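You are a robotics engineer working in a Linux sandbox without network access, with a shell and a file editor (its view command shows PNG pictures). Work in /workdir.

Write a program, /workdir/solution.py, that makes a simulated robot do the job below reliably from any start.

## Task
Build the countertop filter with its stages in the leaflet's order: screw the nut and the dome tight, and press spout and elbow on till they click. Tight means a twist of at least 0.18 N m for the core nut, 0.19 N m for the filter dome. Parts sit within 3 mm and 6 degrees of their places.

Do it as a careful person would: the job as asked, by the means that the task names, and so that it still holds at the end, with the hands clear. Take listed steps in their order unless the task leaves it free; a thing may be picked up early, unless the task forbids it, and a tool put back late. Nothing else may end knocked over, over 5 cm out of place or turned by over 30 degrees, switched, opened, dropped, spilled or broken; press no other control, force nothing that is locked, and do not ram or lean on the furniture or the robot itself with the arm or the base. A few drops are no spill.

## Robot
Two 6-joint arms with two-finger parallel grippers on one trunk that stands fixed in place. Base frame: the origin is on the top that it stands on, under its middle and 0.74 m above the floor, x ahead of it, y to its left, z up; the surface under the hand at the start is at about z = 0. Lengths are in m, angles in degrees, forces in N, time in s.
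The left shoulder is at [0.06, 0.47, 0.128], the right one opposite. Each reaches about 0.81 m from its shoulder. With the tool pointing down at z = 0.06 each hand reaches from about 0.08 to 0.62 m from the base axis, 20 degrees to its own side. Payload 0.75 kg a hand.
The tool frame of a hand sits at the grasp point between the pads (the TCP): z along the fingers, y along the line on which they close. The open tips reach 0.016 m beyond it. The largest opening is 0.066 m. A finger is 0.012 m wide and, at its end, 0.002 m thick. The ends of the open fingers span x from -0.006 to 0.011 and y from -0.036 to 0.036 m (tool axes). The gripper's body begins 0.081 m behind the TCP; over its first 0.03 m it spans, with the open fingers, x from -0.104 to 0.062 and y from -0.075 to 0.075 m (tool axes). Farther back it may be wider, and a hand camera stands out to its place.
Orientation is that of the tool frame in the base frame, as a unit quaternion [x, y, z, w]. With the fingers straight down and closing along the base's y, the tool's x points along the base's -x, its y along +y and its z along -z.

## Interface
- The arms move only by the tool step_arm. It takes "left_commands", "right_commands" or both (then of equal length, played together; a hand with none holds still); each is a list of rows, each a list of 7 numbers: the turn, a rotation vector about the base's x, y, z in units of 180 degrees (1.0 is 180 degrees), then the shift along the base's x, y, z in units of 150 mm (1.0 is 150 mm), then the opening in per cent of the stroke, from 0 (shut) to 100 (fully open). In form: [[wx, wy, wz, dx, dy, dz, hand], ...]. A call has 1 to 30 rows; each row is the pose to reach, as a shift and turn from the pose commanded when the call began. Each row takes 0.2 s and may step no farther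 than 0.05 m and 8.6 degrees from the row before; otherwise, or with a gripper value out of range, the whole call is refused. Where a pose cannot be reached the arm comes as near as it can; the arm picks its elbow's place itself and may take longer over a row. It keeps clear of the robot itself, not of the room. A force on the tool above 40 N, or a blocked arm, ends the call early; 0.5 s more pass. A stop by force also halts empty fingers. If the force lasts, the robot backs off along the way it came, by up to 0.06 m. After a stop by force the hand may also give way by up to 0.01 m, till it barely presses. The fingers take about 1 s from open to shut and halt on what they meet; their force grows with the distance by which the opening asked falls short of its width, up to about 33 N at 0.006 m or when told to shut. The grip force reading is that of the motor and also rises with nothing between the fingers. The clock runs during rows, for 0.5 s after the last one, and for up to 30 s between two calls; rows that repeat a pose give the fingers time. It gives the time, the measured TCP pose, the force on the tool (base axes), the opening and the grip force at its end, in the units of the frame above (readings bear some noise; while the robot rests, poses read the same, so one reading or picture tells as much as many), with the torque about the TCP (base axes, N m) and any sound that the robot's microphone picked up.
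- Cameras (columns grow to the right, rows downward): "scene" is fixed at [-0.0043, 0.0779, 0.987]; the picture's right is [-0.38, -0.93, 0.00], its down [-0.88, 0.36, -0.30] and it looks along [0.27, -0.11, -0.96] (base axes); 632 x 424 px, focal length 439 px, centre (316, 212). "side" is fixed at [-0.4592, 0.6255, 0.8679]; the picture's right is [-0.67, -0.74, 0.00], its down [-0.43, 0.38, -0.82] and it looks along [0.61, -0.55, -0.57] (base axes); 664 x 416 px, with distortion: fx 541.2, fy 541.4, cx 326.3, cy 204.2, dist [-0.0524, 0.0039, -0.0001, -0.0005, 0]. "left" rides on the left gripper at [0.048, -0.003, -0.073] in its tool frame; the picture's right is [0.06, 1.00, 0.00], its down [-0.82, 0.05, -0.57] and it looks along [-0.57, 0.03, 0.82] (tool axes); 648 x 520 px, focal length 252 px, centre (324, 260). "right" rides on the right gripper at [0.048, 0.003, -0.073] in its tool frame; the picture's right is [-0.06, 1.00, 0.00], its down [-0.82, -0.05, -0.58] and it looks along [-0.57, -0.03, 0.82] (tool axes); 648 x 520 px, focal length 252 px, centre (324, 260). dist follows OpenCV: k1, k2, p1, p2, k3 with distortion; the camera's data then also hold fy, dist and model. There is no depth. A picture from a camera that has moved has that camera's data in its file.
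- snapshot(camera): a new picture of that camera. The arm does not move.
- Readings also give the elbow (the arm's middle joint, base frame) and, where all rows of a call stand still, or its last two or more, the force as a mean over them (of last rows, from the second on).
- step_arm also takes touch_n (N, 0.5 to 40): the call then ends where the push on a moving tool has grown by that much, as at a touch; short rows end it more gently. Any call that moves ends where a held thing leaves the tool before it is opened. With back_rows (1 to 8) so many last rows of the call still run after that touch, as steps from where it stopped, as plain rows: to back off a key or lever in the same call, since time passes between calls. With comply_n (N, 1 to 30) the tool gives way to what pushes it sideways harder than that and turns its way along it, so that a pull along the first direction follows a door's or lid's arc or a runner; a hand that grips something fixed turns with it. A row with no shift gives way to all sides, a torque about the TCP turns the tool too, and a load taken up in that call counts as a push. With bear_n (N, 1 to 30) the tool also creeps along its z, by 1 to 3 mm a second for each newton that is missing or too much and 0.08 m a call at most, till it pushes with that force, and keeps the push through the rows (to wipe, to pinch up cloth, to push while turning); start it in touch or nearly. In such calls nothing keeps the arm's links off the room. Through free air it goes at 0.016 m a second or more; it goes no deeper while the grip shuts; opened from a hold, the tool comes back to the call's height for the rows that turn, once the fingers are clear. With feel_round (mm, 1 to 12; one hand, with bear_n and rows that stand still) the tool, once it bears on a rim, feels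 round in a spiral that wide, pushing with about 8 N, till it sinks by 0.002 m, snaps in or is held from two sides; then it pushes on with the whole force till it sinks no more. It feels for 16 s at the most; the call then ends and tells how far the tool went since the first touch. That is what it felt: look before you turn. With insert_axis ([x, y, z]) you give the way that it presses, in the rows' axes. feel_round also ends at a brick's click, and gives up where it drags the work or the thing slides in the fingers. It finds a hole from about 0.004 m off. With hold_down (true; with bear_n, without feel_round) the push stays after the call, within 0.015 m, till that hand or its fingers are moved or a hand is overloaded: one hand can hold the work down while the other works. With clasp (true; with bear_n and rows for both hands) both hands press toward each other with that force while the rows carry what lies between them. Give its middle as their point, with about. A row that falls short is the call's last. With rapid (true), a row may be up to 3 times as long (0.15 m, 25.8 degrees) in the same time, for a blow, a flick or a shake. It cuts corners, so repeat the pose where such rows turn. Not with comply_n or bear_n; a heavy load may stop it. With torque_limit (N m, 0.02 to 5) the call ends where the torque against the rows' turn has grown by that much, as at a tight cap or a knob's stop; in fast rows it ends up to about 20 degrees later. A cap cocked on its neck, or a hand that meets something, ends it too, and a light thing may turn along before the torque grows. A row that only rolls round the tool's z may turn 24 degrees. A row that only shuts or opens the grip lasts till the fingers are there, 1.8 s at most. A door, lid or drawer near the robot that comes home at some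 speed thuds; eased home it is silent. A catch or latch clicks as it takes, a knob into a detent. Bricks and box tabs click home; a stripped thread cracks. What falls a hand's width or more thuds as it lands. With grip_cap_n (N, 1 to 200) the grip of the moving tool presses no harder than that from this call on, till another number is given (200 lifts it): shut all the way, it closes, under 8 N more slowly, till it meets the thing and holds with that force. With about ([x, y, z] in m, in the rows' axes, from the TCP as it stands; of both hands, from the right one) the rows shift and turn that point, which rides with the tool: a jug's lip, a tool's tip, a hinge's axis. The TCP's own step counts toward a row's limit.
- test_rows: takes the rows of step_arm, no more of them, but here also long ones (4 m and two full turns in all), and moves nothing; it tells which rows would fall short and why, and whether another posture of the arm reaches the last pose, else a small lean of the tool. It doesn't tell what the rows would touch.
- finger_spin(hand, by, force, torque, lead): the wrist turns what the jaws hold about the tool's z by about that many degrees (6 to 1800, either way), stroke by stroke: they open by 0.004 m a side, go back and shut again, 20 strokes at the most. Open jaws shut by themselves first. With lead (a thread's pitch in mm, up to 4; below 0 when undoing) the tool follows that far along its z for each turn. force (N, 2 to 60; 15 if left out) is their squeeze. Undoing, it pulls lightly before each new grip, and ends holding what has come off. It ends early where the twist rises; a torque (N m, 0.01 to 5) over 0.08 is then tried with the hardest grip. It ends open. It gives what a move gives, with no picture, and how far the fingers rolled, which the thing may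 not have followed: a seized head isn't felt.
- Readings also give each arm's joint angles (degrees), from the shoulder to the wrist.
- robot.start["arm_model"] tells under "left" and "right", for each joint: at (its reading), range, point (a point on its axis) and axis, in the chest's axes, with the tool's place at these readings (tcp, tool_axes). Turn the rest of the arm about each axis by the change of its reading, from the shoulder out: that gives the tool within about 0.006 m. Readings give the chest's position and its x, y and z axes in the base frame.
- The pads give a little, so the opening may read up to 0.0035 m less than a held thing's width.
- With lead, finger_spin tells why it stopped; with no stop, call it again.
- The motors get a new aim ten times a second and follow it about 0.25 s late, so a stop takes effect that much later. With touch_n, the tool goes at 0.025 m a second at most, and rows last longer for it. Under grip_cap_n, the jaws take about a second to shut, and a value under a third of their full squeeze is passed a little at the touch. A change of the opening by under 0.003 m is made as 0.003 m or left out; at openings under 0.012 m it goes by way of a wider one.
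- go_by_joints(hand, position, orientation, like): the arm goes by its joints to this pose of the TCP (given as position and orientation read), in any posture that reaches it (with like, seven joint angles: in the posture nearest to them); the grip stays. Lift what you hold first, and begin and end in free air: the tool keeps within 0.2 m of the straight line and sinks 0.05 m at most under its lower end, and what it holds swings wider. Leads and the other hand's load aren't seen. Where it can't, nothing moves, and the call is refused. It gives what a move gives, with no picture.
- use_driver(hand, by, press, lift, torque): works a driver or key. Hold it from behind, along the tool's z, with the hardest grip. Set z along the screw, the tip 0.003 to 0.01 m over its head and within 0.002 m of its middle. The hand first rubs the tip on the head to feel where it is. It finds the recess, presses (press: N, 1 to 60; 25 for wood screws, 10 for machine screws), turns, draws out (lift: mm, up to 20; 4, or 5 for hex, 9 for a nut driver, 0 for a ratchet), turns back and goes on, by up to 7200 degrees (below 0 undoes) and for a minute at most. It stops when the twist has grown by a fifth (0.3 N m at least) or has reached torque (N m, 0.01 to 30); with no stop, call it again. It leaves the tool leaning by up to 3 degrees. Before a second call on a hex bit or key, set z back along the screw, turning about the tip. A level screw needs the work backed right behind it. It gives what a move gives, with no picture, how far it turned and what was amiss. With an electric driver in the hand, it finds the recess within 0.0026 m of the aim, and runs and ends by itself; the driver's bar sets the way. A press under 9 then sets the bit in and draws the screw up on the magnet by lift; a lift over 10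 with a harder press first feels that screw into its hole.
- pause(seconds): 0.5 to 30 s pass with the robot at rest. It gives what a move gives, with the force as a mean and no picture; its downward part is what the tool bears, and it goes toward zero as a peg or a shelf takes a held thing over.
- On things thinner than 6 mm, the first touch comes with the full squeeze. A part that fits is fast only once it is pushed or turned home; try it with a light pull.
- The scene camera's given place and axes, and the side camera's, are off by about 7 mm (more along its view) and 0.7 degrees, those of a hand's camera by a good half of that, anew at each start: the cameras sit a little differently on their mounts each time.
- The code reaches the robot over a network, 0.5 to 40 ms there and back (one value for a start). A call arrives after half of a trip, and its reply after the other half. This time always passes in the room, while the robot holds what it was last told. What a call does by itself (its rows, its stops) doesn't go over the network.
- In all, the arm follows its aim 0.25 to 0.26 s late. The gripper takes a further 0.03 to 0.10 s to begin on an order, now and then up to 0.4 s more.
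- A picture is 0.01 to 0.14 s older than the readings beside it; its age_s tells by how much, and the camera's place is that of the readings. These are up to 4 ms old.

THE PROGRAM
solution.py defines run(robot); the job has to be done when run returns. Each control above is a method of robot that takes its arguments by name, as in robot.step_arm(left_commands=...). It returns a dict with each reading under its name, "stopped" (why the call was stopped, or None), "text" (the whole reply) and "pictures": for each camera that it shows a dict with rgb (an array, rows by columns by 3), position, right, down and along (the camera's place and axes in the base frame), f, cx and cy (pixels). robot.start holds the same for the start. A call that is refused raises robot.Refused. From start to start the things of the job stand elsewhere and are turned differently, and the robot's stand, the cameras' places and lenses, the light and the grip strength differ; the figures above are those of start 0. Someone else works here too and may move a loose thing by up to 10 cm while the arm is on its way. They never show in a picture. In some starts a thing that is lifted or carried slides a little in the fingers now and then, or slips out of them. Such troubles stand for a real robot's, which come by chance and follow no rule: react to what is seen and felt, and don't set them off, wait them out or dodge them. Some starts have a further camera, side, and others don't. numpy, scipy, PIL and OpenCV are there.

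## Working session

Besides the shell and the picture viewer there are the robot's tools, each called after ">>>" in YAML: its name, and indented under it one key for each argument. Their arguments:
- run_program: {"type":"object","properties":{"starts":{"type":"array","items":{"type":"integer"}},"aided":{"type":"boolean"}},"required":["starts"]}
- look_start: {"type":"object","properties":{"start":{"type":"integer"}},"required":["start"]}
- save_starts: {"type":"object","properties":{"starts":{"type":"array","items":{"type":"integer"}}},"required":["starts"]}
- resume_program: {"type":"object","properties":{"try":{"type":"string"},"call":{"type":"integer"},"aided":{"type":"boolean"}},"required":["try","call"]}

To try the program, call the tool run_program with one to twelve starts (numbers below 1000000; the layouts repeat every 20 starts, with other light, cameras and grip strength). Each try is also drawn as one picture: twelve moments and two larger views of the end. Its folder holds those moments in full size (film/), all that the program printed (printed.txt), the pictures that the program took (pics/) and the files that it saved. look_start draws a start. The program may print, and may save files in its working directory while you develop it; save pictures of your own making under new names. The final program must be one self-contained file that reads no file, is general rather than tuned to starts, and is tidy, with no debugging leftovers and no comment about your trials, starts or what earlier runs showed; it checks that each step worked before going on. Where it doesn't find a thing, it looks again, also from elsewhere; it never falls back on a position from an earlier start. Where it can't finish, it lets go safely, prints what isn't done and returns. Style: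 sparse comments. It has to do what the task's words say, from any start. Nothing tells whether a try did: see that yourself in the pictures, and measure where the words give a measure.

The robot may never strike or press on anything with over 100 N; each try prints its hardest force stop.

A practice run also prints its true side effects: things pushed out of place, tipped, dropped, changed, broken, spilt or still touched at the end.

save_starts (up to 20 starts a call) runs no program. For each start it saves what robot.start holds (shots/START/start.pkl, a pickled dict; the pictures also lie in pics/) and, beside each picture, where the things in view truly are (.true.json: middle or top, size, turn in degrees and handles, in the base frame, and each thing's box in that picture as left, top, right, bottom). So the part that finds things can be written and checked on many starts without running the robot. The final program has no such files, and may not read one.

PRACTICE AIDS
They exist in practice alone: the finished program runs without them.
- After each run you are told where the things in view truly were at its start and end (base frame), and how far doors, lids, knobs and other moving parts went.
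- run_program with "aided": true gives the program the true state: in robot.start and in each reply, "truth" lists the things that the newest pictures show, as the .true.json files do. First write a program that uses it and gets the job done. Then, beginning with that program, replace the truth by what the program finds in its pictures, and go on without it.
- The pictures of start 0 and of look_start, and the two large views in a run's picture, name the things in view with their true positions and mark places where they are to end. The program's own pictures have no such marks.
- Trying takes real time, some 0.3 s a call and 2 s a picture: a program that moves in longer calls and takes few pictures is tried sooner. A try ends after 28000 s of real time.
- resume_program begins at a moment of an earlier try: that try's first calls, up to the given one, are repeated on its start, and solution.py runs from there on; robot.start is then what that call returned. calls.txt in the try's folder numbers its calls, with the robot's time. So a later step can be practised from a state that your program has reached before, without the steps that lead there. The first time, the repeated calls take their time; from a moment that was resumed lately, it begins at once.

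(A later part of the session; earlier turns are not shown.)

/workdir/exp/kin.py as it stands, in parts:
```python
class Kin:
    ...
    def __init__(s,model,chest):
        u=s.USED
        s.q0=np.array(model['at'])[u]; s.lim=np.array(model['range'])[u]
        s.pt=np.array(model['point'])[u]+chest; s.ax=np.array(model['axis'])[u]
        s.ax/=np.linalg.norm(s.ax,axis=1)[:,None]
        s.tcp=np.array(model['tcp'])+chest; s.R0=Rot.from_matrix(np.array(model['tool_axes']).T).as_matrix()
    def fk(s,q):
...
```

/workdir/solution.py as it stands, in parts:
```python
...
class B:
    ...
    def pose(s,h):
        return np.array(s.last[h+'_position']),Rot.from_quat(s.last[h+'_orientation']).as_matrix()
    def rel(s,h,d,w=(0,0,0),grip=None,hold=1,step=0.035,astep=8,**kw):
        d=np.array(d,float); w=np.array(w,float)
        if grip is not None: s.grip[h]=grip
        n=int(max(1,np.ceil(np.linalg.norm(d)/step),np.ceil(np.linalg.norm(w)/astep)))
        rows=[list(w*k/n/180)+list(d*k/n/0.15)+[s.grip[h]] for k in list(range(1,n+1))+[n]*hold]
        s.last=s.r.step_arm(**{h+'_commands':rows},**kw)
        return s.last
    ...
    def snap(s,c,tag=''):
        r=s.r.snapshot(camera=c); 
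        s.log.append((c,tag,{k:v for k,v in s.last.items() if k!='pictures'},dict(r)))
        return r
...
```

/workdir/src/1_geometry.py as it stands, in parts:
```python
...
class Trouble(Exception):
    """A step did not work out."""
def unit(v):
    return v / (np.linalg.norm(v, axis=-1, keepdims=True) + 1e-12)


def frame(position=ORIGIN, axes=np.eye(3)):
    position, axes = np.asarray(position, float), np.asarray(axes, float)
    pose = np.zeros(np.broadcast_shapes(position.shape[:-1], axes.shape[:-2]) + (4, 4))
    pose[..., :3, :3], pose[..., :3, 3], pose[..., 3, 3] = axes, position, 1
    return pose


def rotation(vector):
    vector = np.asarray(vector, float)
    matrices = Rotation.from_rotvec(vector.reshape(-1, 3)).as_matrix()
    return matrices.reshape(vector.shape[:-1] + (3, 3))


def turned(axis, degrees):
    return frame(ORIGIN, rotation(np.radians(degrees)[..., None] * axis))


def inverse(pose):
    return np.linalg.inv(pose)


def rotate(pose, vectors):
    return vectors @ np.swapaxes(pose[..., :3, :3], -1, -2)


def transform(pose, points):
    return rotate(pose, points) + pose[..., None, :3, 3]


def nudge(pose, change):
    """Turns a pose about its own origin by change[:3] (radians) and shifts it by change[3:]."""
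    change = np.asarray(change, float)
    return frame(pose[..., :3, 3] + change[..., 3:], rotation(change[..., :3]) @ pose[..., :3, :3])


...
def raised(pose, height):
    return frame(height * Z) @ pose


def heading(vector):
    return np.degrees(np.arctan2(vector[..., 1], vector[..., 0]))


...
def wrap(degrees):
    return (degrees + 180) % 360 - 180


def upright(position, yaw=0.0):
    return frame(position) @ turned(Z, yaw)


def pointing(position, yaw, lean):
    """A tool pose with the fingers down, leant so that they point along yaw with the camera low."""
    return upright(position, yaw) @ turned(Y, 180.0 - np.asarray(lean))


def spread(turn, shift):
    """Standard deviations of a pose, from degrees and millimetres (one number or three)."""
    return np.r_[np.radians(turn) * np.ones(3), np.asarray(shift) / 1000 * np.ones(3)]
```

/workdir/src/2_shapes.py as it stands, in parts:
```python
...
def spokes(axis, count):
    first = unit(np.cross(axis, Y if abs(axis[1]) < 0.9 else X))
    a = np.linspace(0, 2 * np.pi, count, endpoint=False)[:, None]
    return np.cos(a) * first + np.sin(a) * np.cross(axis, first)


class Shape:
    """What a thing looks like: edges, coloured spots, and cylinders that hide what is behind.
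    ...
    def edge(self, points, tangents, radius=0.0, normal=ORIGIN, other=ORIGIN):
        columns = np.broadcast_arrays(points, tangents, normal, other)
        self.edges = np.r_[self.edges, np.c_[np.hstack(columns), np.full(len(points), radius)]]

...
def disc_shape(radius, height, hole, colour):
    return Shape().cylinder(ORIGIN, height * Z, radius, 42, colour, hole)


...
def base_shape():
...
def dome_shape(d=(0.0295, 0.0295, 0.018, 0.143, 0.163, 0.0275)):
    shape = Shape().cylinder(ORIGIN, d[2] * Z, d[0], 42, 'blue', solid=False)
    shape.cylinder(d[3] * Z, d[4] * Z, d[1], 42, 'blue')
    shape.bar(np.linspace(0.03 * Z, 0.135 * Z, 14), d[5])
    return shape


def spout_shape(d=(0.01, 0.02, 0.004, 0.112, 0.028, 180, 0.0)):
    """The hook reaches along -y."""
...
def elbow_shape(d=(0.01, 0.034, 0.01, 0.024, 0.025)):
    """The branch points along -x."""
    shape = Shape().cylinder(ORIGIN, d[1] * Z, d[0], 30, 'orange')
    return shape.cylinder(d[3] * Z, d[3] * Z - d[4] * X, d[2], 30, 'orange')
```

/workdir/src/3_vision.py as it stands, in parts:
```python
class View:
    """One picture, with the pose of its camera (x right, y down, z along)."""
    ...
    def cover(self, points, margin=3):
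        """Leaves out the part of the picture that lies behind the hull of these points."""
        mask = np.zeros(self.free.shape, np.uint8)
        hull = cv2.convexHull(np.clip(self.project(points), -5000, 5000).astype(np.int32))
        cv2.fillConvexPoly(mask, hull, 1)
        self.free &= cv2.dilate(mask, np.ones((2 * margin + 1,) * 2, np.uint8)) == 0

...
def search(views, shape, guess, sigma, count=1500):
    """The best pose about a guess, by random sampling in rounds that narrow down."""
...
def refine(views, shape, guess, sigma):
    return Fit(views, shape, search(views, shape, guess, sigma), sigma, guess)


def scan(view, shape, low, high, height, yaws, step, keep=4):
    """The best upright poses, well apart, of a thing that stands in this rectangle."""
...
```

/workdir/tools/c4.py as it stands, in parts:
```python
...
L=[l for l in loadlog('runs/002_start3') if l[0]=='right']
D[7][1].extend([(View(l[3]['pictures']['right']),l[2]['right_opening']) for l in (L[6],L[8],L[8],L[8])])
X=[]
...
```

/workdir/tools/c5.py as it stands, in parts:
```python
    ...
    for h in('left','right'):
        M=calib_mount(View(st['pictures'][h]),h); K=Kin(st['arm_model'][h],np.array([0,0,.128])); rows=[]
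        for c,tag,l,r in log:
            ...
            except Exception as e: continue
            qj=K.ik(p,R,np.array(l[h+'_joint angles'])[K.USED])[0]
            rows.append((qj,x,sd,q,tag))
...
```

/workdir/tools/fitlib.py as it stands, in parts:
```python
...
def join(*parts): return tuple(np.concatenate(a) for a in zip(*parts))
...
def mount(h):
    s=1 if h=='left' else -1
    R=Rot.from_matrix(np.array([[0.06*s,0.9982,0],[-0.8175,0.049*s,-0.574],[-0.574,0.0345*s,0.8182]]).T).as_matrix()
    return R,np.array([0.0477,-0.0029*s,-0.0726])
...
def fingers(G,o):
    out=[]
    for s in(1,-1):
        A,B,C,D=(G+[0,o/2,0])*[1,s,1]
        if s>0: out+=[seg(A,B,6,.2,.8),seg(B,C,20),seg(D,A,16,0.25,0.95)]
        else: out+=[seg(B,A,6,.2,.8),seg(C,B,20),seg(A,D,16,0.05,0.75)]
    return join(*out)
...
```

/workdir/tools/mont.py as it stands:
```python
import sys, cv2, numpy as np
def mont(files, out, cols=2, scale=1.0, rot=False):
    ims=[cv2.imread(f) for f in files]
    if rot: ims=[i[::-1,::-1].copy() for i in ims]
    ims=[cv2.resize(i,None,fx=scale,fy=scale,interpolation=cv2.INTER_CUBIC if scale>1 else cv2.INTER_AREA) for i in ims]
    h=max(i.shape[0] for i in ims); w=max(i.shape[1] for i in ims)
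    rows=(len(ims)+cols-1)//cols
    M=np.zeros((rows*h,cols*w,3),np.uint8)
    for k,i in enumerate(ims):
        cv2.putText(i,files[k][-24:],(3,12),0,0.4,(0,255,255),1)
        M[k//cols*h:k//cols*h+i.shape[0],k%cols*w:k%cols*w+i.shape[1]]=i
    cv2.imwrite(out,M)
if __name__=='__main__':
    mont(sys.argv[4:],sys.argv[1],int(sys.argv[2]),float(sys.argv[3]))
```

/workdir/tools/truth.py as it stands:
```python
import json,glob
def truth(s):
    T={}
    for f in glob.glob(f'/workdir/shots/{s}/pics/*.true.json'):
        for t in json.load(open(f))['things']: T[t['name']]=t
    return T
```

View /workdir/v/a.png

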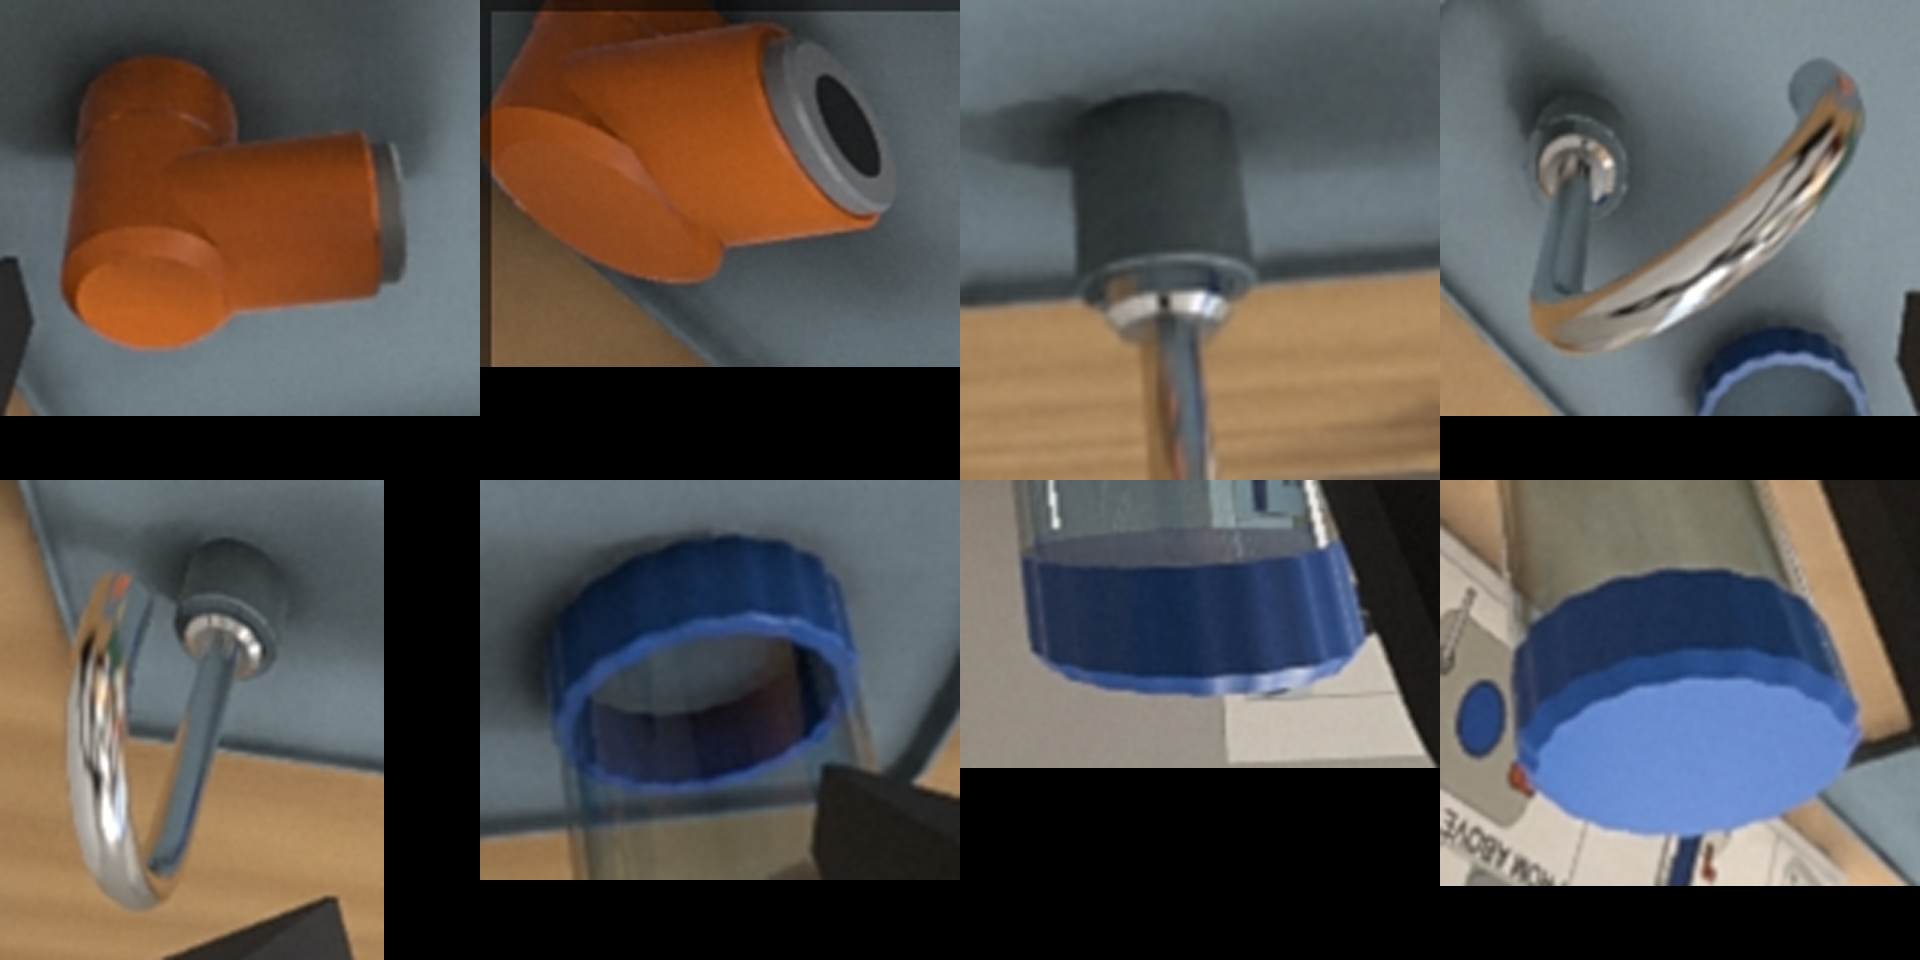

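```bash
cd /workdir; cat > src/4_arm.py <<'E'


FULL_OPENING = 0.066

# Corners of a finger as its camera sees them: both sides of the tip, the inner and the outer root.
FINGER = np.array([[0.0087, 0.0004, 0.017], [-0.0011, 0.0, 0.0157], [-0.0229, 0.006, -0.0438], [0.0162, 0.0186, -0.0219]])


def finger_corners(opening):
    return [(FINGER + opening / 2 * Y) * [1, side, 1] for side in (1, -1)]


def fingers_shape(opening):
    shape = Shape()
    for a, b, c, d in finger_corners(opening):
        for start, end, count, low, high in ((a, b, 6, 0.2, 0.8), (b, c, 20, 0.05, 0.95), (d, a, 16, 0.25, 0.95)):
            shape.edge(start + np.linspace(low, high, count)[:, None] * (end - start), unit(end - start))
    return shape


def block(low, high, step=0.012):
    axes = [np.linspace(a, b, int((b - a) / step) + 2) for a, b in zip(low, high)]
    points = np.stack(np.meshgrid(*axes), -1).reshape(-1, 3)
    return points[((points == low) | (points == high)).any(1)]


HAND_BODY = np.concatenate([
    block((-0.025, -0.075, -0.095), (0.025, 0.075, -0.07)),
    block((-0.035, -0.04, -0.24), (0.035, 0.04, -0.095), 0.02),
    block((-0.11, -0.027, -0.145), (-0.035, 0.027, -0.096)),
    block((0.04, -0.02, -0.105), (0.068, 0.02, -0.066))])


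def hand_points(opening):
    """Points on the hand's surface in the tool frame, for keeping clear of things."""
    tip = np.array([[-0.003, 0, 0.016], [0.008, 0, 0.016], [-0.003, 0.002, 0.016], [0.008, 0.002, 0.016]])
    root = np.array([[-0.025, 0.004, -0.045], [0.025, 0.004, -0.045], [-0.022, 0.022, -0.045], [0.022, 0.022, -0.045]])
    finger = np.concatenate([*np.linspace(tip, root, 7), root - 0.015 * Z]) + opening / 2 * Y
    return np.r_[HAND_BODY, finger, finger * [1, -1, 1]]


class Arm:
    """One arm. Its poses are true ones: the readings, corrected by what its camera has shown."""

    JOINTS = [0, 1, 3, 4, 5, 6]

    def __init__(self, robot, side):
        self.robot, self.side = robot, side
        start = robot.start
        model, chest = start['arm_model'][side], np.array(start['chest position'])
        self.at, self.limits, self.points, axes = (
            np.array(model[key])[self.JOINTS] for key in ('at', 'range', 'point', 'axis'))
        self.points, self.axes = self.points + chest, unit(axes)
        self.shoulder = self.points[1]
        self.home = frame(model['tcp'] + chest, Rotation.from_matrix(np.transpose(model['tool_axes'])).as_matrix())
        self.zero, self.offset = np.zeros(6), np.zeros(3)
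        self.slack, self.lag = np.array([0.3, 0.5, 0.7, 0.15, 0.25, 0.25]), np.zeros(6)
        self.opening = FULL_OPENING
        self.read(start)
        self.given_mount = self.mount = inverse(self.reading) @ View(start['pictures'][side]).place

    def chain(self, joints):
        """The tool's pose as it would be read, and a point and the direction of each joint's axis."""
        turns = rotation(self.axes * np.radians(joints - self.at)[..., None])
        links = frame(self.points - (turns @ self.points[..., None])[..., 0], turns)
        frames = np.stack(list(itertools.accumulate(np.moveaxis(links, -3, 0), np.matmul)), -3)
        points = transform(frames, self.points[:, None])[..., 0, :]
        return frames[..., -1, :, :] @ self.home, points, rotate(frames, self.axes[:, None])[..., 0, :]

    def unchain(self, pose, joints):
        for _ in range(20):
            reached, points, axes = self.chain(joints)
            error = gap(reached, pose)
            if np.abs(error).max() < 1e-5:
                break
            slopes = np.concatenate([axes, np.cross(axes, reached[..., None, :3, 3] - points)], -1)
            step = np.linalg.solve(slopes @ np.swapaxes(slopes, -1, -2) + 1e-6 * np.eye(6), slopes @ error[..., None])
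            step = np.degrees(step[..., 0])
            joints = joints + step / np.maximum(1, np.abs(step).max(-1, keepdims=True) / 25)
        return joints, np.abs(error).max(-1) < 1e-4

    def tool_at(self, joints):
        return self.chain(joints + self.zero)[0] @ frame(self.offset)

    @property
    def tool(self):
        return self.tool_at(self.joints)

    def solve(self, tool, seed=None):
        """Joint angles for tool poses, and the degrees left to the nearest limit (below 0: out of reach)."""
        if seed is None:
            swing = heading(tool[..., :3, 3] - 0.2 * tool[..., :3, 2] - self.shoulder)
            roll = wrap(swing - heading(tool[..., :3, 1]) + 90)
            seed = swing[..., None] * np.eye(6)[0] + roll[..., None] * np.eye(6)[5] + [0, 10, 80, 0, 70, 0]
        joints, found = self.unchain(tool @ frame(-self.offset), seed + self.zero)
        joints = wrap(joints - self.zero)
        room = np.minimum(joints - self.limits[:, 0], self.limits[:, 1] - joints).min(-1)
        return joints, np.where(found, np.minimum(room, joints[..., 4] - 8), -1)

    def read(self, reply):
        side = self.side
        self.reply = reply
        self.reading = frame(reply[side + '_position'], Rotation.from_quat(reply[side + '_orientation']).as_matrix())
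        self.joints = self.unchain(self.reading, np.array(reply[side + '_joint angles'])[self.JOINTS])[0]
        self.force, self.width = np.array(reply[side + '_force']), reply[side + '_opening']
        return reply

    def call(self, rows, **options):
        rows = [[*change[:3] / np.pi, *change[3:] / 0.15, 100 * self.opening / FULL_OPENING] for change in rows]
        return self.read(self.robot.step_arm(**{self.side + '_commands': np.array(rows).tolist()}, **options))

    def follow(self, path, **options):
        """Moves through these joint angles, leading each joint by its friction. Returns why it stopped, if so."""
        for part in np.array_split(path, 1 + (len(path) - 1) // 29):
            before, held, lag, commands = self.joints, self.joints, self.lag, []
            for joints in part:
                way = np.sign(joints - held) * (np.abs(joints - held) > 0.04)
                lag = np.where(way != 0, way * np.maximum(way * lag, self.slack), lag)
                held = np.where(way != 0, joints, held)
                commands.append(held + lag)
            rows = gap(self.chain(before + self.lag)[0], self.chain(np.array(commands + commands[-1:]))[0])
            trace('follow', side=self.side, before=before, lag0=self.lag, aim=held, lag=lag, n=len(part))  #D
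            stopped = self.call(rows, **options)['stopped']
            trace('after', joints=self.joints, stopped=stopped, force=self.force)  #D
            moved = np.abs(self.joints - before) > 0.08
            self.lag = np.where(moved, np.clip(lag, -self.slack, self.slack), held + lag - self.joints)
            self.lag = np.clip(self.lag, -2 * self.slack, 2 * self.slack)
            if stopped:
                return stopped
        return None

    def straight(self, tool, step=0.02, **options):
        change = gap(self.tool, tool)
        count = 1 + int(max(np.linalg.norm(change[3:]) / step, np.linalg.norm(change[:3]) / 0.08))
        path, room = self.solve(nudge(self.tool, np.linspace(0, change, count + 1)[1:]), self.joints)
        if room.min() < 0:
            raise Trouble(f'the {self.side} arm cannot reach that far')
        return self.follow(path, **options)

    def swing_path(self, start, goal):
        probes = self.tool_at(np.linspace(start, goal, 9))
        change = np.linalg.norm(gap(probes[:-1], probes[1:]).reshape(-1, 2, 3), axis=2).max(0) * 8
        return np.linspace(start, goal, 2 + int(max(change[0] / 0.11, change[1] / 0.03)))[1:]

    def settle(self, tool, tolerance=0.0005):
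        for _ in range(5):
            error = gap(self.tool, tool)
            if np.linalg.norm(error[3:]) < tolerance and np.linalg.norm(error[:3]) < 12 * tolerance:
                break
            self.straight(tool)
        log('   settle', _, 1000 * gap(self.tool, tool)[3:], np.degrees(gap(self.tool, tool)[:3]))  #D

    def grip(self, opening, force=200):
        self.opening = opening
        self.call(np.zeros((3, 6)), grip_cap_n=force)

    def look(self):
        picture = self.robot.snapshot(camera=self.side)['pictures'][self.side]
        view = View(picture)
        self.joints = self.unchain(view.place @ inverse(self.given_mount), self.joints)[0]
        view.joints, view.place = self.joints, self.mount
        view.bare = view.free.copy()
        for corners in finger_corners(self.width):
            side = np.sign(corners[3, 1]) * Y
            view.cover(np.r_[corners, corners[2:] + 0.03 * side - 0.02 * Z, corners[2:] - 0.03 * Z])
        view.place = self.tool @ self.mount
        return view

    def find_mount(self):
        """Measures where the camera sits on the hand, from the open fingers."""
        view = self.look()
        view.place, view.free = np.eye(4), view.bare
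        guess, shape = inverse(self.given_mount), fingers_shape(self.width)
        start = search([view], shape, guess, spread(0.3, (3, 4, 7)), 6000)
        fit = Fit([view], shape, start, spread(0.3, 4), guess)
        note('mount', view, fit, 1000 * gap(self.given_mount, inverse(fit.pose))[3:])  #D
        if fit.quality > 0.8:
            self.mount = inverse(fit.pose)
        return fit.quality > 0.8

    def calibrate(self, sightings):
        """Finds the joints' zero errors from sightings of the filter base; returns its pose and the misfits."""
        joints = np.array([view.joints for view, _ in sightings])
        seen = np.array([inverse(view.place) @ fit.pose for view, fit in sightings])
        weights = np.array([np.linalg.inv(np.linalg.cholesky(
            4 * np.linalg.inv(fit.information) + np.diag(spread(0.12, 0.4) ** 2))) for _, fit in sightings])
        prior = np.array([0.5, 0.8, 0.8, 2, 2, 2.5, 0.0015, 0.0015, 0.0015])

        def misfit(x):
            self.zero, self.offset = x[:6] * prior[:6], x[6:9] * prior[6:]
            base = upright([x[9] / 1000, x[10] / 1000, 0], x[11])
            errors = gap(self.tool_at(joints) @ self.mount @ seen, base)
            return np.r_[(weights @ errors[..., None]).ravel(), x[:9]]

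        first = sightings[0][1].pose
        x = least_squares(misfit, np.r_[np.zeros(9), 1000 * first[:2, 3], heading(first[:, 0])], loss='soft_l1').x
        misfits = np.linalg.norm(misfit(x)[:-9].reshape(-1, 6), axis=1)
        log('calibrated', self.side, self.zero, 1000 * self.offset, 'base', x[9:], 'misfit', misfits)  #D
        return upright([x[9] / 1000, x[10] / 1000, 0], x[11]), misfits
E
cat > src/0_dev.txt <<'E'


import os, pickle, time
np.set_printoptions(precision=2, suppress=True, linewidth=200)
DEV = dict(calls=[], trace=[], n=0, t=0, quiet=False, out='.')
def log(*a):
    with open(DEV['out'] + '/log.txt', 'a') as f:
        print('%3d %5.1f' % (DEV['n'], DEV['t']), *[('%.2f' % x) if isinstance(x, float) else x for x in a], file=f)
def trace(kind, **k): DEV['trace'].append((kind, k))
def note(tag, view, fit, *a):
    log(tag, 'q %.2f n %d c %.2f' % (fit.quality, fit.count, getattr(fit, 'colour', 0)), 1000 * fit.pose[:3, 3], 'tilt', np.degrees(fit.pose[:2, 2]), 'yaw %.1f' % heading(fit.pose[:, 0]), *a)
    im = np.clip(view.image[..., ::-1], 0, 255).astype(np.uint8).copy(); im[~view.free] //= 2
    im = cv2.resize(im, None, fx=2, fy=2)
    if id(view) in getattr(fit, 'marks', {}):
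        for p, o, g in zip(*fit.marks[id(view)]):
            cv2.circle(im, tuple(map(int, (2 * p + 0.5).round())), 1, (0, 255, 0) if abs(o) < 1 and g > 0.034 else (0, 0, 255), -1)
    os.makedirs(DEV['out'] + '/fits', exist_ok=True)
    cv2.imwrite(DEV['out'] + '/fits/%03d_%s.jpg' % (DEV['n'], tag.replace(' ', '_')), im, [1, 85])
class Recorder:
    def __init__(s, robot):
        s.robot, s.start, s.Refused = robot, robot.start, robot.Refused
        s.keep('start', {}, robot.start)
    def keep(s, name, k, r):
        r = dict(r)
        if 'pictures' in r:
            r['pictures'] = {c: dict(p, rgb=cv2.imencode('.png', p['rgb'], [16, 1])[1]) for c, p in r['pictures'].items()}
        with open('calls.pkl', 'ab') as f: pickle.dump((name, k, r), f)
    def __getattr__(s, name):
        def call(**k):
            DEV['n'] += 1
            r = getattr(s.robot, name)(**k); s.keep(name, k, r)
            DEV['t'] = r.get('t', DEV['t']); DEV['truth'] = r.get('truth', DEV.get('truth'))
            usual = ('left_', 'right_', 'chest', 't:', 'left joints allow', 'right joints allow', 'taken', 'truth')
            odd = [l for l in r['text'].split('\n') if l and not l.startswith(usual)]
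            if odd and name != 'snapshot': log('      >>', name, odd)
            return r
        return call
E
cat > tools/build.py <<'E'
import sys,glob,re
final='final' in sys.argv; extra=[a for a in sys.argv[1:] if a.endswith('.py')]
files=sorted(glob.glob('/workdir/src/[1-9]_*.py'))
txt=''.join(open(f).read() for f in files)
if final:
    txt=''.join(l for l in txt.splitlines(True) if not l.rstrip().endswith('#D'))
else:
    txt+=open('/workdir/src/0_dev.txt').read()+''.join('\n\n'+open(f).read() for f in extra)
    txt+='''
_run = run
def run(robot):
    t0 = time.process_time()
    try: _run(Recorder(robot))
    finally:
        pickle.dump(DEV['trace'], open('trace.pkl', 'wb')); log('cpu', time.process_time() - t0)
'''
open('/workdir/solution.py','w').write(txt); compile(txt,'solution.py','exec'); print(len(txt.splitlines()),'lines')
E
sed -i 's#^np.set_printoptions.*#exec(open("/workdir/src/0_dev.txt").read()); DEV["out"]="/workdir/v"#' tools/dev.py
cat >> tools/dev.py <<'E'
def calls(d):
    out=[]
    with open(d+'/calls.pkl','rb') as f:
        while True:
            try: out.append(pickle.load(f))
            except EOFError: return out
def decode(r):
    r=dict(r)
    if 'pictures' in r: r['pictures']={c:dict(p,rgb=cv2.imdecode(p['rgb'],1)) for c,p in r['pictures'].items()}
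    return r
class Fake:
    class Refused(Exception): pass
    def __init__(s,start): s.start=start
E
cat > tools/t3.py <<'E'
exec(open('/workdir/tools/dev.py').read())
os.system('rm -rf /workdir/v/log.txt /workdir/v/fits')
for s in range(20):
    st=pickle.load(open(f'shots/{s}/start.pkl','rb')); r=Fake(st); r.snapshot=lambda camera:st
    for h in('left','right'):
        a=Arm(r,h); DEV['n']+=1; a.find_mount()
t0=time.time(); T=pointing(np.array([0.3,-0.05,0.2]),np.arange(0,360,10.),35); q,room=a.solve(T); print(time.time()-t0,room)
E
python3 tools/t3.py; cut -c1-30,85- v/log.txt | paste - - | cut -c1-200
```

```text
0.006205320358276367 [51.15 57.5  52.31 45.83 40.43 36.73 35.36 36.6  40.19 45.52 51.96 57.68 51.54 43.93 36.2  28.35 20.32 11.89  2.3  -1.   -1.   -1.   -1.   -1.   -1.   -1.   -1.   -1.   -1.   -1.    1.73 11.44 19.9
 27.95 35.8  43.53]
  1   0.0 mount q 0.99 n 84 c 8 [ 4.55  1.39 -6.08]	  2   0.0 mount q 1.00 n 84 c 8 [ 2.83 -0.99 -9.9 ]
  3   0.0 mount q 1.00 n 84 c 6 [-2.29 -4.09 -5.7 ]	  4   0.0 mount q 0.96 n 84 c [2.31 2.22 5.15]
  5   0.0 mount q 1.00 n 84 c 8 [-1.55 -3.35  0.94]	  6   0.0 mount q 1.00 n 84 c 1 [-7.65 -0.73  7.57]
  7   0.0 mount q 0.99 n 84 c 5 [ 0.45 -0.49  1.46]	  8   0.0 mount q 1.00 n 84 c 5 [ 5.16  0.43 -6.62]
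  9   0.0 mount q 0.99 n 84 c 5 [-0.22 -2.7  -1.23]	 10   0.0 mount q 1.00 n 84 c 5 [-1.32  1.38  3.13]
 11   0.0 mount q 1.00 n 84 c 4 [ 0.94  0.38 -2.16]	 12   0.0 mount q 0.98 n 84 c 9 [0.38 1.28 1.38]
 13   0.0 mount q 1.00 n 84 c 8 [ 3.16 -1.95  0.25]	 14   0.0 mount q 0.99 n 84 c 3 [-2.12 -0.87  1.75]
 15   0.0 mount q 0.99 n 84 c 7 [-5.61 -0.34  0.96]	 16   0.0 mount q 0.99 n 84 c 3 [ 2.36  2.71 -6.03]
 17   0.0 mount q 1.00 n 84 c 0 [-2.18 -0.48 -0.1 ]	 18   0.0 mount q 0.99 n 84 c 1 [-5.26 -0.74 -0.76]
 19   0.0 mount q 0.99 n 84 c 9 [ 5.8  -0.47  1.02]	 20   0.0 mount q 1.00 n 84 c 5 [1.63 0.73 1.94]
 21   0.0 mount q 1.00 n 84 c 3 [-2.28 -0.03  4.61]	 22   0.0 mount q 1.00 n 84 c 6 [-0.83 -1.4   1.76]
 23   0.0 mount q 0.95 n 84 c 6 [-0.68 -6.27 -4.85]	 24   0.0 mount q 0.99 n 84 c 5 [ 0.29  0.24 -1.26]
 25   0.0 mount q 1.00 n 84 c 7 [ 1.43 -1.4  -5.07]	 26   0.0 mount q 0.96 n 84 c 2 [ 3.73  0.39 -6.01]
 27   0.0 mount q 1.00 n 84 c 4 [ 4.36  1.27 -3.08]	 28   0.0 mount q 1.00 n 84 c 8 [-1.73 -0.05  4.63]
 29   0.0 mount q 1.00 n 84 c 8 [ 2.08 -2.88  4.34]	 30   0.0 mount q 1.00 n 84 c 0 [-0.49  1.39  4.69]
 31   0.0 mount q 0.99 n 84 c 4 [ 3.17 -0.46  1.59]	 32   0.0 mount q 1.00 n 84 c 7 [-9.87  1.27  1.82]
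 33   0.0 mount q 0.99 n 84 c 7 [-0.55 -3.71  0.68]	 34   0.0 mount q 1.00 n 84 c 4 [ 1.92  0.13 -3.47]
 35   0.0 mount q 0.99 n 84 c 8 [-0.92  2.42  1.64]	 36   0.0 mount q 1.00 n 84 c 6 [ 0.55  2.1  -1.46]
 37   0.0 mount q 0.99 n 84 c 3 [-3.22 -1.51  9.83]	 38   0.0 mount q 1.00 n 84 c 4 [ 1.04  0.75 -5.12]
 39   0.0 mount q 1.00 n 84 c 8 [-1.15 -1.74 -5.08]	 40   0.0 mount q 1.00 n 84 c 2 [-3.08  0.55  2.38]
```

```bash
cd /workdir; cat > src/5_parts.py <<'E'


class Part:
    """A part of the filter, in a frame at the middle of its underside.

    seat: its place on the base. width: between the fingers. hold: the height at which it is gripped.
    leans: the fingers' possible leans. rests: its underside's height on the tray.
    """

    def __init__(self, name, shape, seat, height, width, hold, leans, rests=0.004, squeeze=20, bulk=None):
        self.name, self.shape, self.seat, self.height, self.width = name, shape, seat, height, width
        self.hold, self.leans, self.rests, self.squeeze = hold, np.array(leans, float), rests, squeeze
        self.round = not seat[:2, 3].any()
        self.bulk = bulk or [(ORIGIN, height * Z, width / 2)]
        self.points = np.concatenate([centre + radius * spokes(unit(b - a), 8) for a, b, radius in self.bulk
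                                      for centre in np.linspace(a, b, 2 + int(np.linalg.norm(b - a) / 0.02))])


def disc(name, colour, radius, height, level, hold, leans, hole=0.0065, **more):
    return Part(name, disc_shape(radius, height, hole, colour), frame(level * Z), height, 2 * radius, hold, leans, **more)


SEAL = disc('core seal', 'red', 0.019, 0.004, BOSS_TOP, 0.006, [38], rests=0.012, squeeze=10)
STAGES = [disc(name + ' stage', colour, 0.022, 0.02, BOSS_TOP + 0.004 + 0.02 * k, 0.013, [35, 40])
          for k, (name, colour) in enumerate([('sediment', 'white'), ('alloy', 'gold'), ('carbon', 'black'),
                                              ('mineral', 'pink'), ('stone', 'green')])]
PLATE = disc('pressure plate', 'grey', 0.021, 0.008, BOSS_TOP + 0.104, 0.008, [30, 35], rests=0.012)
NUT = disc('core nut', 'yellow', 0.014, 0.014, BOSS_TOP + 0.112, 0.01, [0], hole=0.0042)
DOME = Part('filter dome', dome_shape(), frame(SLAB_TOP * Z), 0.163, 0.059, 0.15, [20, 25, 30, 35])
SPOUT = Part('spout', spout_shape(), frame(OUTLET + COLLAR_TOP * Z), 0.144, 0.008, 0.1, [0, 10, 20],
             bulk=[(ORIGIN, 0.035 * Z, 0.012), (0.035 * Z, 0.144 * Z, 0.005), (0.125 * Z, 0.125 * Z - 0.06 * Y, 0.019)])
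ELBOW = Part('inlet elbow', elbow_shape(), frame(INLET + COLLAR_TOP * Z), 0.034, 0.02, 0.024, [40, 45, 50, 55],
             bulk=[(ORIGIN, 0.034 * Z, 0.01), (0.024 * Z, 0.024 * Z - 0.028 * X, 0.01)])
PARTS = [SEAL, *STAGES, PLATE, NUT, DOME, SPOUT, ELBOW]
BASE = base_shape()
BASE_BULK = [(x * X, x * X + SLAB_TOP * Z, 0.06) for x in (-0.035, 0, 0.035)] + [
    (ORIGIN, BOSS_TOP * Z, 0.025), (ORIGIN, STUD_TOP * Z, 0.006),
    (OUTLET, OUTLET + NIPPLE_TOP * Z, 0.008), (INLET, INLET + NIPPLE_TOP * Z, 0.008)]
TRUNK = [(ORIGIN, 0.05 * Z, 0.05), (ORIGIN, Z, 0.03)]
PAD = np.array([0.0025, 0, 0.009])
E
cat > src/6_job.py <<'E'


def placed(solids, pose):
    return [(*transform(pose, np.array([a, b])), radius) for a, b, radius in solids]


def distance(points, solids):
    """The least distance of each set of points from these cylinders."""
    least = np.full(points.shape[:-2], np.inf)
    for a, b, radius in solids:
        axis, length = unit(b - a), np.linalg.norm(b - a)
        along = (points - a) @ axis
        aside = np.sqrt(np.maximum(((points - a) ** 2).sum(-1) - along ** 2, 0)) - radius
        beyond = np.abs(along - length / 2) - length / 2
        apart = np.hypot(np.maximum(aside, 0), np.maximum(beyond, 0)) + np.minimum(np.maximum(aside, beyond), 0)
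        least = np.minimum(least, apart.min(-1))
    return least


class Job:
    def __init__(self, robot):
        self.robot = robot
        self.arms = {side: Arm(robot, side) for side in ('left', 'right')}
        self.base = None
        self.places = {}
        self.built = []
        self.held = None
        self.far = 0.45

    # Moving about

    def obstacles(self, without=None):
        solids = list(TRUNK)
        if self.base is not None:
            solids += placed(BASE_BULK, self.base)
        for part in PARTS:
            if part in self.built:
                pose = self.base @ part.seat
            else:
                pose = self.places.get(part.name)
            if pose is not None and part is not without:
                solids += placed(part.bulk, pose)
        return solids

    def clearance(self, tools, opening, without=None, load=None):
        points = hand_points(opening) if load is None else np.r_[hand_points(opening), load]
        points = transform(tools, points)
        behind = (self.far + 0.4 * points[..., 2] - points[..., 0]).min(-1)
        return np.minimum(distance(points, self.obstacles(without)), np.minimum(behind, points[..., 2].min(-1)))

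    def travel(self, arm, tool, without=None):
        """Goes to a pose by the lowest way that keeps clear of things."""
        load = None
        if self.held:
            without, load = self.held[0], transform(self.held[1], self.held[0].points)
        start, best = arm.tool, (-np.inf, None)
        ends = self.clearance(np.array([start, tool]), arm.width, without, load)
        for lift, slant in itertools.product(np.arange(0, 0.25, 0.03), (0, 1)):
            level = min(start[2, 3], tool[2, 3]) + lift
            legs = []
            for end in (start, tool):
                rise = max(level - end[2, 3], 0) * (Z - slant * end[:3, 2] * [1, 1, 0] / max(-end[2, 2], 0.5))
                legs.append(arm.solve(frame(np.linspace(ORIGIN, rise, 2 + int(np.linalg.norm(rise) / 0.03))) @ end))
            if min(legs[0][1][1:].min(), legs[1][1].min()) < 0:
                continue
            path = np.r_[legs[0][0][1:], arm.swing_path(legs[0][0][-1], legs[1][0][-1]), legs[1][0][-2::-1]]
            path = path[np.abs(np.diff(path, axis=0, prepend=arm.joints[None])).max(1) > 0.01]
            if not len(path):
                return
            tools = arm.tool_at(path)
            away = np.linalg.norm(tools[:, None, :3, 3] - [start[:3, 3], tool[:3, 3]], axis=2)
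            wanted = np.minimum(0.025, (ends - 0.004 + 0.15 * away).min(1))
            margin = (self.clearance(tools, arm.width, without, load) - wanted).min()
            if margin > best[0]:
                best = margin, path
            if margin > 0:
                break
        log('travel', arm.side, 1000 * tool[:3, 3], 'lift', lift, slant, 'margin %.1f' % (1000 * best[0]), 1000 * ends)  #D
        if best[0] < -0.015:
            raise Trouble(f'the {arm.side} arm finds no clear way')
        if stopped := arm.follow(best[1]):
            raise Trouble(f'the {arm.side} arm was stopped on its way: {stopped}')

    def choose(self, arm, tools, opening, without=None, lift=0.05, cost=0.0):
        """The most comfortable of these tool poses, and its cost."""
        joints, room = arm.solve(tools)
        room = np.minimum(room, arm.solve(raised(tools, lift), joints)[1])
        clear = np.full(len(tools), -1.0)
        clear[room > 2] = self.clearance(tools[room > 2], opening, without)
        cost = cost + np.abs(joints[:, 3]) / 60 + np.abs(joints[:, 5]) / 200 + np.maximum(25 - room, 0) / 10
        cost += np.maximum(0.015 - clear, 0) * 200
        return cost.argmin(), cost.min()

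    def park(self, arm):
        self.travel(arm, pointing(arm.shoulder + [0.14, 0.04 * np.sign(arm.shoulder[1]), 0.16], 0, 0))

    def aim(self, arm, target, yaw, lean, reach, roll=0):
        """The tool pose from which the camera has the target in the free part of its picture."""
        tool = pointing(ORIGIN, yaw, lean) @ turned(Z, roll)
        sight = arm.mount[:3, 3] + reach * rotate(arm.mount, unit(np.array([0, -0.42, 1])))
        return frame(target - rotate(tool, sight)) @ tool

    # Looking

    def survey(self):
        for arm in self.arms.values():
            self.park(arm)
        view = View(self.robot.snapshot(camera='scene')['pictures']['scene'])
        low, high = (0.08, -0.55), (0.55, 0.55)
        self.base = scan(view, BASE, low, high, 0, np.arange(0, 360, 10), 0.005)[0][1]
        for part in PARTS:
            if part is not SPOUT:
                found = scan(view, part.shape, low, high, part.rests, [0] if part.round else np.arange(0, 360, 45), 0.003)
                self.places[part.name] = found[0][1]
        self.far = max(pose[0, 3] for pose in self.places.values()) + 0.07

    def assembly(self):
        shape = Shape().add(BASE, np.eye(4))
        for part in self.built:
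            shape.add(part.shape, part.seat)
        return shape

    def calibrate(self, arm):
        arm.find_mount()
        sightings = []
        bearing = heading(self.base[:3, 3] - arm.shoulder)
        for yaw, lean, reach, roll in ((0, 15, 0.31, 0), (0, 15, 0.29, 60), (0, 15, 0.29, -60), (45, 30, 0.26, 20),
                                       (-45, 30, 0.26, -20), (0, 45, 0.22, 0), (0, 25, 0.25, 0)):
            tools = self.aim(arm, self.base[:3, 3] + 0.03 * Z, bearing + yaw * np.array([1, 0.5]), lean, reach, roll)
            tool = tools[self.choose(arm, tools, FULL_OPENING, lift=0, cost=np.array([0, 1.0]))[0]]
            try:
                self.travel(arm, tool)
            except Trouble as trouble:
                log(trouble)  #D
                continue
            view = arm.look()
            rough = spread((3, 3, 5), (20, 20, 8)) if len(sightings) < 3 else spread(1.2, 5)
            start = search([view], BASE, self.base, rough, 4000)
            fit = Fit([view], BASE, start, spread(4, 20))
            note('base', view, fit)  #D
            if fit.quality > 0.5:
                sightings.append((view, fit))
                self.base, misfits = arm.calibrate(sightings)

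    def see_base(self, view, sigma=spread((0.3, 0.3, 1.5), (3, 3, 1))):
        fit = refine([view], self.assembly(), self.base, sigma)
        note('base', view, fit)  #D
        return fit

    def see_held(self, arm, view, sigma=spread(3, 2)):
        part, grasp = self.held
        fit = refine([view], part.shape, arm.tool @ grasp, sigma)
        note('held', view, fit, 'moved', 1000 * gap(arm.tool @ grasp, fit.pose)[3:], np.degrees(gap(arm.tool @ grasp, fit.pose)[:3]))  #D
        self.held = part, inverse(arm.tool) @ fit.pose
        for a, b, radius in placed(part.bulk, fit.pose):
            view.cover(np.concatenate([end + radius * spokes(unit(b - a), 16) for end in (a, b)]))
        return fit

    # Handling

    def grasps(self, part, lean):
        return pointing(part.hold * Z, np.arange(0, 360, 10.0), lean) @ frame(-PAD)

    def pick(self, arm, part, lean):
        opening = min(part.width + 0.024, FULL_OPENING)
        arm.grip(opening)
        pose = self.places[part.name]
        grasps = self.grasps(part, lean)
        grasp = grasps[self.choose(arm, pose @ grasps, opening, part)[0]]
        for height, sigma in ((0.08, spread((1, 1, 0.01), (15, 15, 2))), (0.03, spread((1, 1, 0.01), (3, 3, 2)))):
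            self.travel(arm, raised(pose @ grasp, height))
            view = arm.look()
            fit = refine([view], part.shape, pose, sigma)
            note(part.name, view, fit)  #D
            pose = self.places[part.name] = upright(fit.pose[:3, 3])
        arm.settle(raised(pose @ grasp, 0.02), 0.001)
        arm.straight(pose @ grasp, 0.008)
        arm.settle(pose @ grasp)
        arm.grip(0, part.squeeze)
        log('gripped', 1000 * arm.width, arm.reply[arm.side + '_gripper_force'])  #D
        self.held = part, inverse(arm.tool) @ pose
        del self.places[part.name]
        arm.straight(raised(arm.tool, 0.03), 0.01)
        self.see_held(arm, arm.look())

    def over(self, arm, level, yaw):
        """The tool pose that holds the round part upright on the core's axis, at this height."""
        tool = inverse(self.held[1])
        tool = turned(Z, yaw + 90 - heading(tool[:, 1])) @ tool
        return frame(self.base[:3, 3] + level * Z) @ tool

    def thread_on(self, arm, part):
        yaws = np.arange(0, 360, 10.0)
        level = part.seat[2, 3]
        yaw = yaws[self.choose(arm, self.over(arm, level, yaws), part.width + 0.01, lift=STUD_TOP + 0.03 - level)[0]]
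        self.travel(arm, frame(-0.04 * rotate(turned(Z, yaw), X)) @ self.over(arm, STUD_TOP + 0.02, yaw))
        for k in range(3):
            view = arm.look()
            self.see_held(arm, view)
            pose = self.see_base(view).pose
            self.base = upright(pose[:3, 3], heading(pose[:, 0]))
            arm.settle(self.over(arm, STUD_TOP + 0.007, yaw))
        for z in np.r_[STUD_TOP - 0.005, STUD_TOP - 0.03:level + 0.01:-0.03, level + 0.004]:
            tool = self.over(arm, z, yaw)
            arm.straight(tool, 0.005)
            log('down', z * 1000, 1000 * gap(arm.tool, tool)[3:], np.degrees(gap(arm.tool, tool)[:3]), arm.force)  #D
        view = arm.look()
        self.see_held(arm, view)
        self.see_base(view)
        arm.grip(part.width + 0.012)
        self.held = None
        self.built.append(part)
        arm.straight(frame(-0.06 * rotate(turned(Z, yaw), X) + 0.03 * Z) @ arm.tool, 0.01)
        view = arm.look()
        self.see_base(view)
        note('seated', view, refine([view], part.shape, self.base @ part.seat, spread(1, (1, 1, 3))))  #D


def run(robot):
    job = Job(robot)
    job.survey()
    left, right = job.arms['left'], job.arms['right']
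    job.calibrate(left)
    for part in [SEAL] + STAGES:
        job.pick(left, part, part.leans[0])
        job.thread_on(left, part)
    job.park(left)
E
python3 tools/build.py
cat > tools/sim.py <<'E'
# crude dry run: ideal robot, pictures are stale; only to catch exceptions
exec(open('/workdir/tools/dev.py').read())
E
```

```text
940 lines
```

>>> run_program:
  starts: [0]

```text
start 0: the program crashed; ended at 65 s after 31 calls; force stops 0; side effects: cf seal is still touched; picture: runs/006_start0/film.png
truly, at the start (base frame, m): filter base middle [0.24, -0.061, 0.082], turned 132.0 degrees; core seal middle [0.297, 0.189, 0.014], turned 87.0 degrees; sediment stage middle [0.344, 0.121, 0.014], turned 87.0 degrees; alloy stage middle [0.261, 0.256, 0.014], turned 87.0 degrees; carbon stage middle [0.417, 0.182, 0.014], turned 87.0 degrees; mineral stage middle [0.254, 0.126, 0.014], turned 87.0 degrees; stone stage middle [0.351, 0.251, 0.014], turned 87.0 degrees; pressure plate middle [0.216, -0.244, 0.016], turned 93.0 degrees; core nut middle [0.219, -0.309, 0.011], turned -87.0 degrees; filter dome middle [0.371, -0.251, 0.086], turned -87.0 degrees; spout middle [0.349, -0.362, 0.075], turned -87.0 degrees; inlet elbow middle [0.258, -0.373, 0.021], turned -87.0 degrees; stage tray middle [0.342, 0.186, 0.007], turned -93.0 degrees; countertop filter leaflet middle [0.595, -0.055, 0.133], turned -90.0 degrees; dome tray middle [0.304, -0.304, 0.016], turned -87.0 degrees; red tea towel middle [0.336, 0.425, 0.022], its own corners [[0.377, 0.407, 0.001], [0.431, 0.338, 0.044], [0.276, 0.401, 0.001], [0.337, 0.542, 0.001]], 21% lying open
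truly, at the end (base frame, m): filter base middle [0.24, -0.061, 0.082], turned 132.0 degrees; core seal middle [0.298, 0.193, 0.042], turned 102.0 degrees; sediment stage middle [0.344, 0.122, 0.014], turned 87.0 degrees; alloy stage middle [0.262, 0.258, 0.014], turned 87.0 degrees; carbon stage middle [0.418, 0.183, 0.014], turned 87.0 degrees; mineral stage middle [0.254, 0.128, 0.014], turned 87.0 degrees; stone stage middle [0.352, 0.252, 0.014], turned 87.0 degrees; pressure plate middle [0.216, -0.244, 0.016], turned 93.0 degrees; core nut middle [0.219, -0.309, 0.011], turned -87.0 degrees; filter dome middle [0.371, -0.251, 0.086], turned -87.0 degrees; spout middle [0.349, -0.362, 0.075], turned -87.0 degrees; inlet elbow middle [0.258, -0.373, 0.021], turned -87.0 degrees; stage tray middle [0.343, 0.188, 0.007], turned -94.0 degrees; red tea towel middle [0.336, 0.425, 0.022], its own corners [[0.377, 0.407, 0.001], [0.431, 0.338, 0.044], [0.276, 0.401, 0.001], [0.337, 0.542, 0.001]], 21% lying open; dome tray middle [0.304, -0.304, 0.016], turned -87.0 degrees; countertop filter leaflet middle [0.595, -0.055, 0.133], turned -90.0 degrees
Traceback (most recent call last):
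  File "solution.py", line 938, in run
    try: _run(Recorder(robot))
         ~~~~^^^^^^^^^^^^^^^^^
  File "solution.py", line 895, in run
    job.thread_on(left, part)
    ~~~~~~~~~~~~~^^^^^^^^^^^^
  File "solution.py", line 865, in thread_on
    self.travel(arm, frame(-0.04 * rotate(turned(Z, yaw), X)) @ self.over(arm, STUD_TOP + 0.02, yaw))
    ~~~~~~~~~~~^^^^^^^^^^^^^^^^^^^^^^^^^^^^^^^^^^^^^^^^^^^^^^^^^^^^^^^^^^^^^^^^^^^^^^^^^^^^^^^^^^^^^^
  File "solution.py", line 749, in travel
    raise Trouble(f'the {arm.side} arm finds no clear way')
<run_path>.Trouble: the left arm finds no clear way
```

```bash
cd /workdir; cat runs/006_start0/log.txt; ls runs/006_start0/fits; python3 tools/mont.py v/a.png 3 0.5 $(ls runs/006_start0/fits/* | tail -6)
```

```text
  0   0.0 travel left [199.9 510.1 288.1] lift 0.00 0 margin 130.3 [168.9 272.1]
  1   4.3 travel right [ 199.9 -509.9  288.1] lift 0.00 0 margin 79.7 [130.46 272.1 ]
  4   9.6 mount q 0.99 n 84 c 1.00 [-1.74 -2.35 94.59] tilt [ -0.24 -32.81] yaw -85.8 [ 4.72  1.44 -6.3 ]
  4   9.6 travel left [218.35  10.24 243.2 ] lift 0.00 0 margin 65.8 [274.5  90.8]
  6  24.8 base q 0.88 n 199 c 0.31 [233.28 -54.4    1.84] tilt [ 1.63 -0.11] yaw 131.7
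  6  24.8 calibrated left [ 0.    0.28  0.13 -1.38 -1.03 -0.45] [ 0.05 -0.01  0.18] base [245.2  -56.71 131.41] misfit [0.13]
  6  24.8 travel left [230.92   1.58 225.81] lift 0.00 0 margin 35.5 [82.03 60.55]
  8  28.2 base q 0.86 n 226 c 0.50 [244.41 -57.88   0.73] tilt [0.36 0.2 ] yaw 131.3
  8  28.2 calibrated left [-0.    0.32  0.09 -1.83 -1.02  0.57] [ 0.45 -1.03  0.12] base [247.32 -55.92 132.36] misfit [0.92 1.06]
  8  28.2 travel left [220.69  -7.51 227.21] lift 0.00 0 margin 35.7 [59.77 61.02]
 10  33.2 base q 0.88 n 240 c 0.45 [247.14 -55.93   0.33] tilt [-0.24 -0.37] yaw 132.4
 10  33.2 calibrated left [-0.    0.38  0.08 -1.51 -1.23 -0.02] [ 0.22 -1.04  0.1 ] base [245.55 -58.26 131.78] misfit [0.73 1.94 1.21]
 10  33.2 travel left [163.39 -20.77 180.25] lift 0.24 1 margin -inf [58.48 -7.33]
 10  33.2 the left arm finds no clear way
 10  33.2 travel left [280.94  23.19 181.14] lift 0.00 0 margin 23.1 [58.48 70.92]
 12  37.6 base q 0.93 n 232 c 0.53 [244.75 -58.93   0.02] tilt [0.27 0.5 ] yaw 131.6
 12  37.6 calibrated left [-0.    0.39  0.24 -1.52 -1.44 -0.09] [ 0.18 -0.98 -0.75] base [245.69 -58.42 131.66] misfit [0.91 1.87 1.26 2.12]
 12  37.6 travel left [213.27  27.7  130.57] lift 0.00 0 margin 36.0 [73.88 75.97]
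 14  40.8 base q 0.89 n 210 c 0.31 [245.71 -58.93  -0.38] tilt [-0.21  0.07] yaw 132.0
 14  40.8 calibrated left [-0.01  0.35  0.3  -1.51 -1.48  0.07] [ 0.13 -0.96 -0.79] base [245.6  -58.44 131.89] misfit [0.94 2.14 0.94 2.23 1.45]
 14  40.8 travel left [219.97   6.91 179.89] lift 0.00 0 margin 37.0 [79.41 61.96]
 16  43.0 base q 0.85 n 192 c 0.29 [245.51 -58.56  -0.01] tilt [-0.07  0.21] yaw 131.9
 16  43.0 calibrated left [-0.01  0.38  0.28 -1.51 -1.45  0.08] [ 0.12 -0.94 -0.96] base [245.56 -58.28 131.9 ] misfit [0.89 2.08 1.09 2.22 1.39 0.83]
 17  45.0 travel left [307.38 193.48 106.63] lift 0.00 0 margin 33.3 [58.64 74.08]
 19  51.0 core seal q 0.88 n 60 c 0.84 [301.56 189.31  10.24] tilt [ 0.54 -0.13] yaw 0.0
 19  51.0 travel left [300.94 185.79  54.87] lift 0.00 0 margin 4.0 [80.72 26.05]
 21  52.5 core seal q 0.96 n 74 c 0.85 [302.33 190.31   9.77] tilt [0.58 0.55] yaw -0.0
 22  53.8    settle 1 [ 0.02 -0.67  0.41] [0.29 0.18 0.25]
 28  59.8    settle 4 [-0.18  2.32 -0.71] [ 0.39  0.07 -0.25]
 29  63.2 gripped 34.60 9.80
 31  64.7 held q 0.98 n 54 c 0.87 [303.01 194.91  38.62] tilt [ 1.25 -0.06] yaw 0.1 moved [1.35 3.95 1.77] [-0.35  1.18  0.01]
 31  64.7 travel left [205.89 -24.56 200.68] lift 0.24 1 margin -inf [32.89 25.33]
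 31  64.7 cpu 13.76
004_mount.jpg
006_base.jpg
008_base.jpg
010_base.jpg
012_base.jpg
014_base.jpg
016_base.jpg
019_core_seal.jpg
021_core_seal.jpg
031_held.jpg
```

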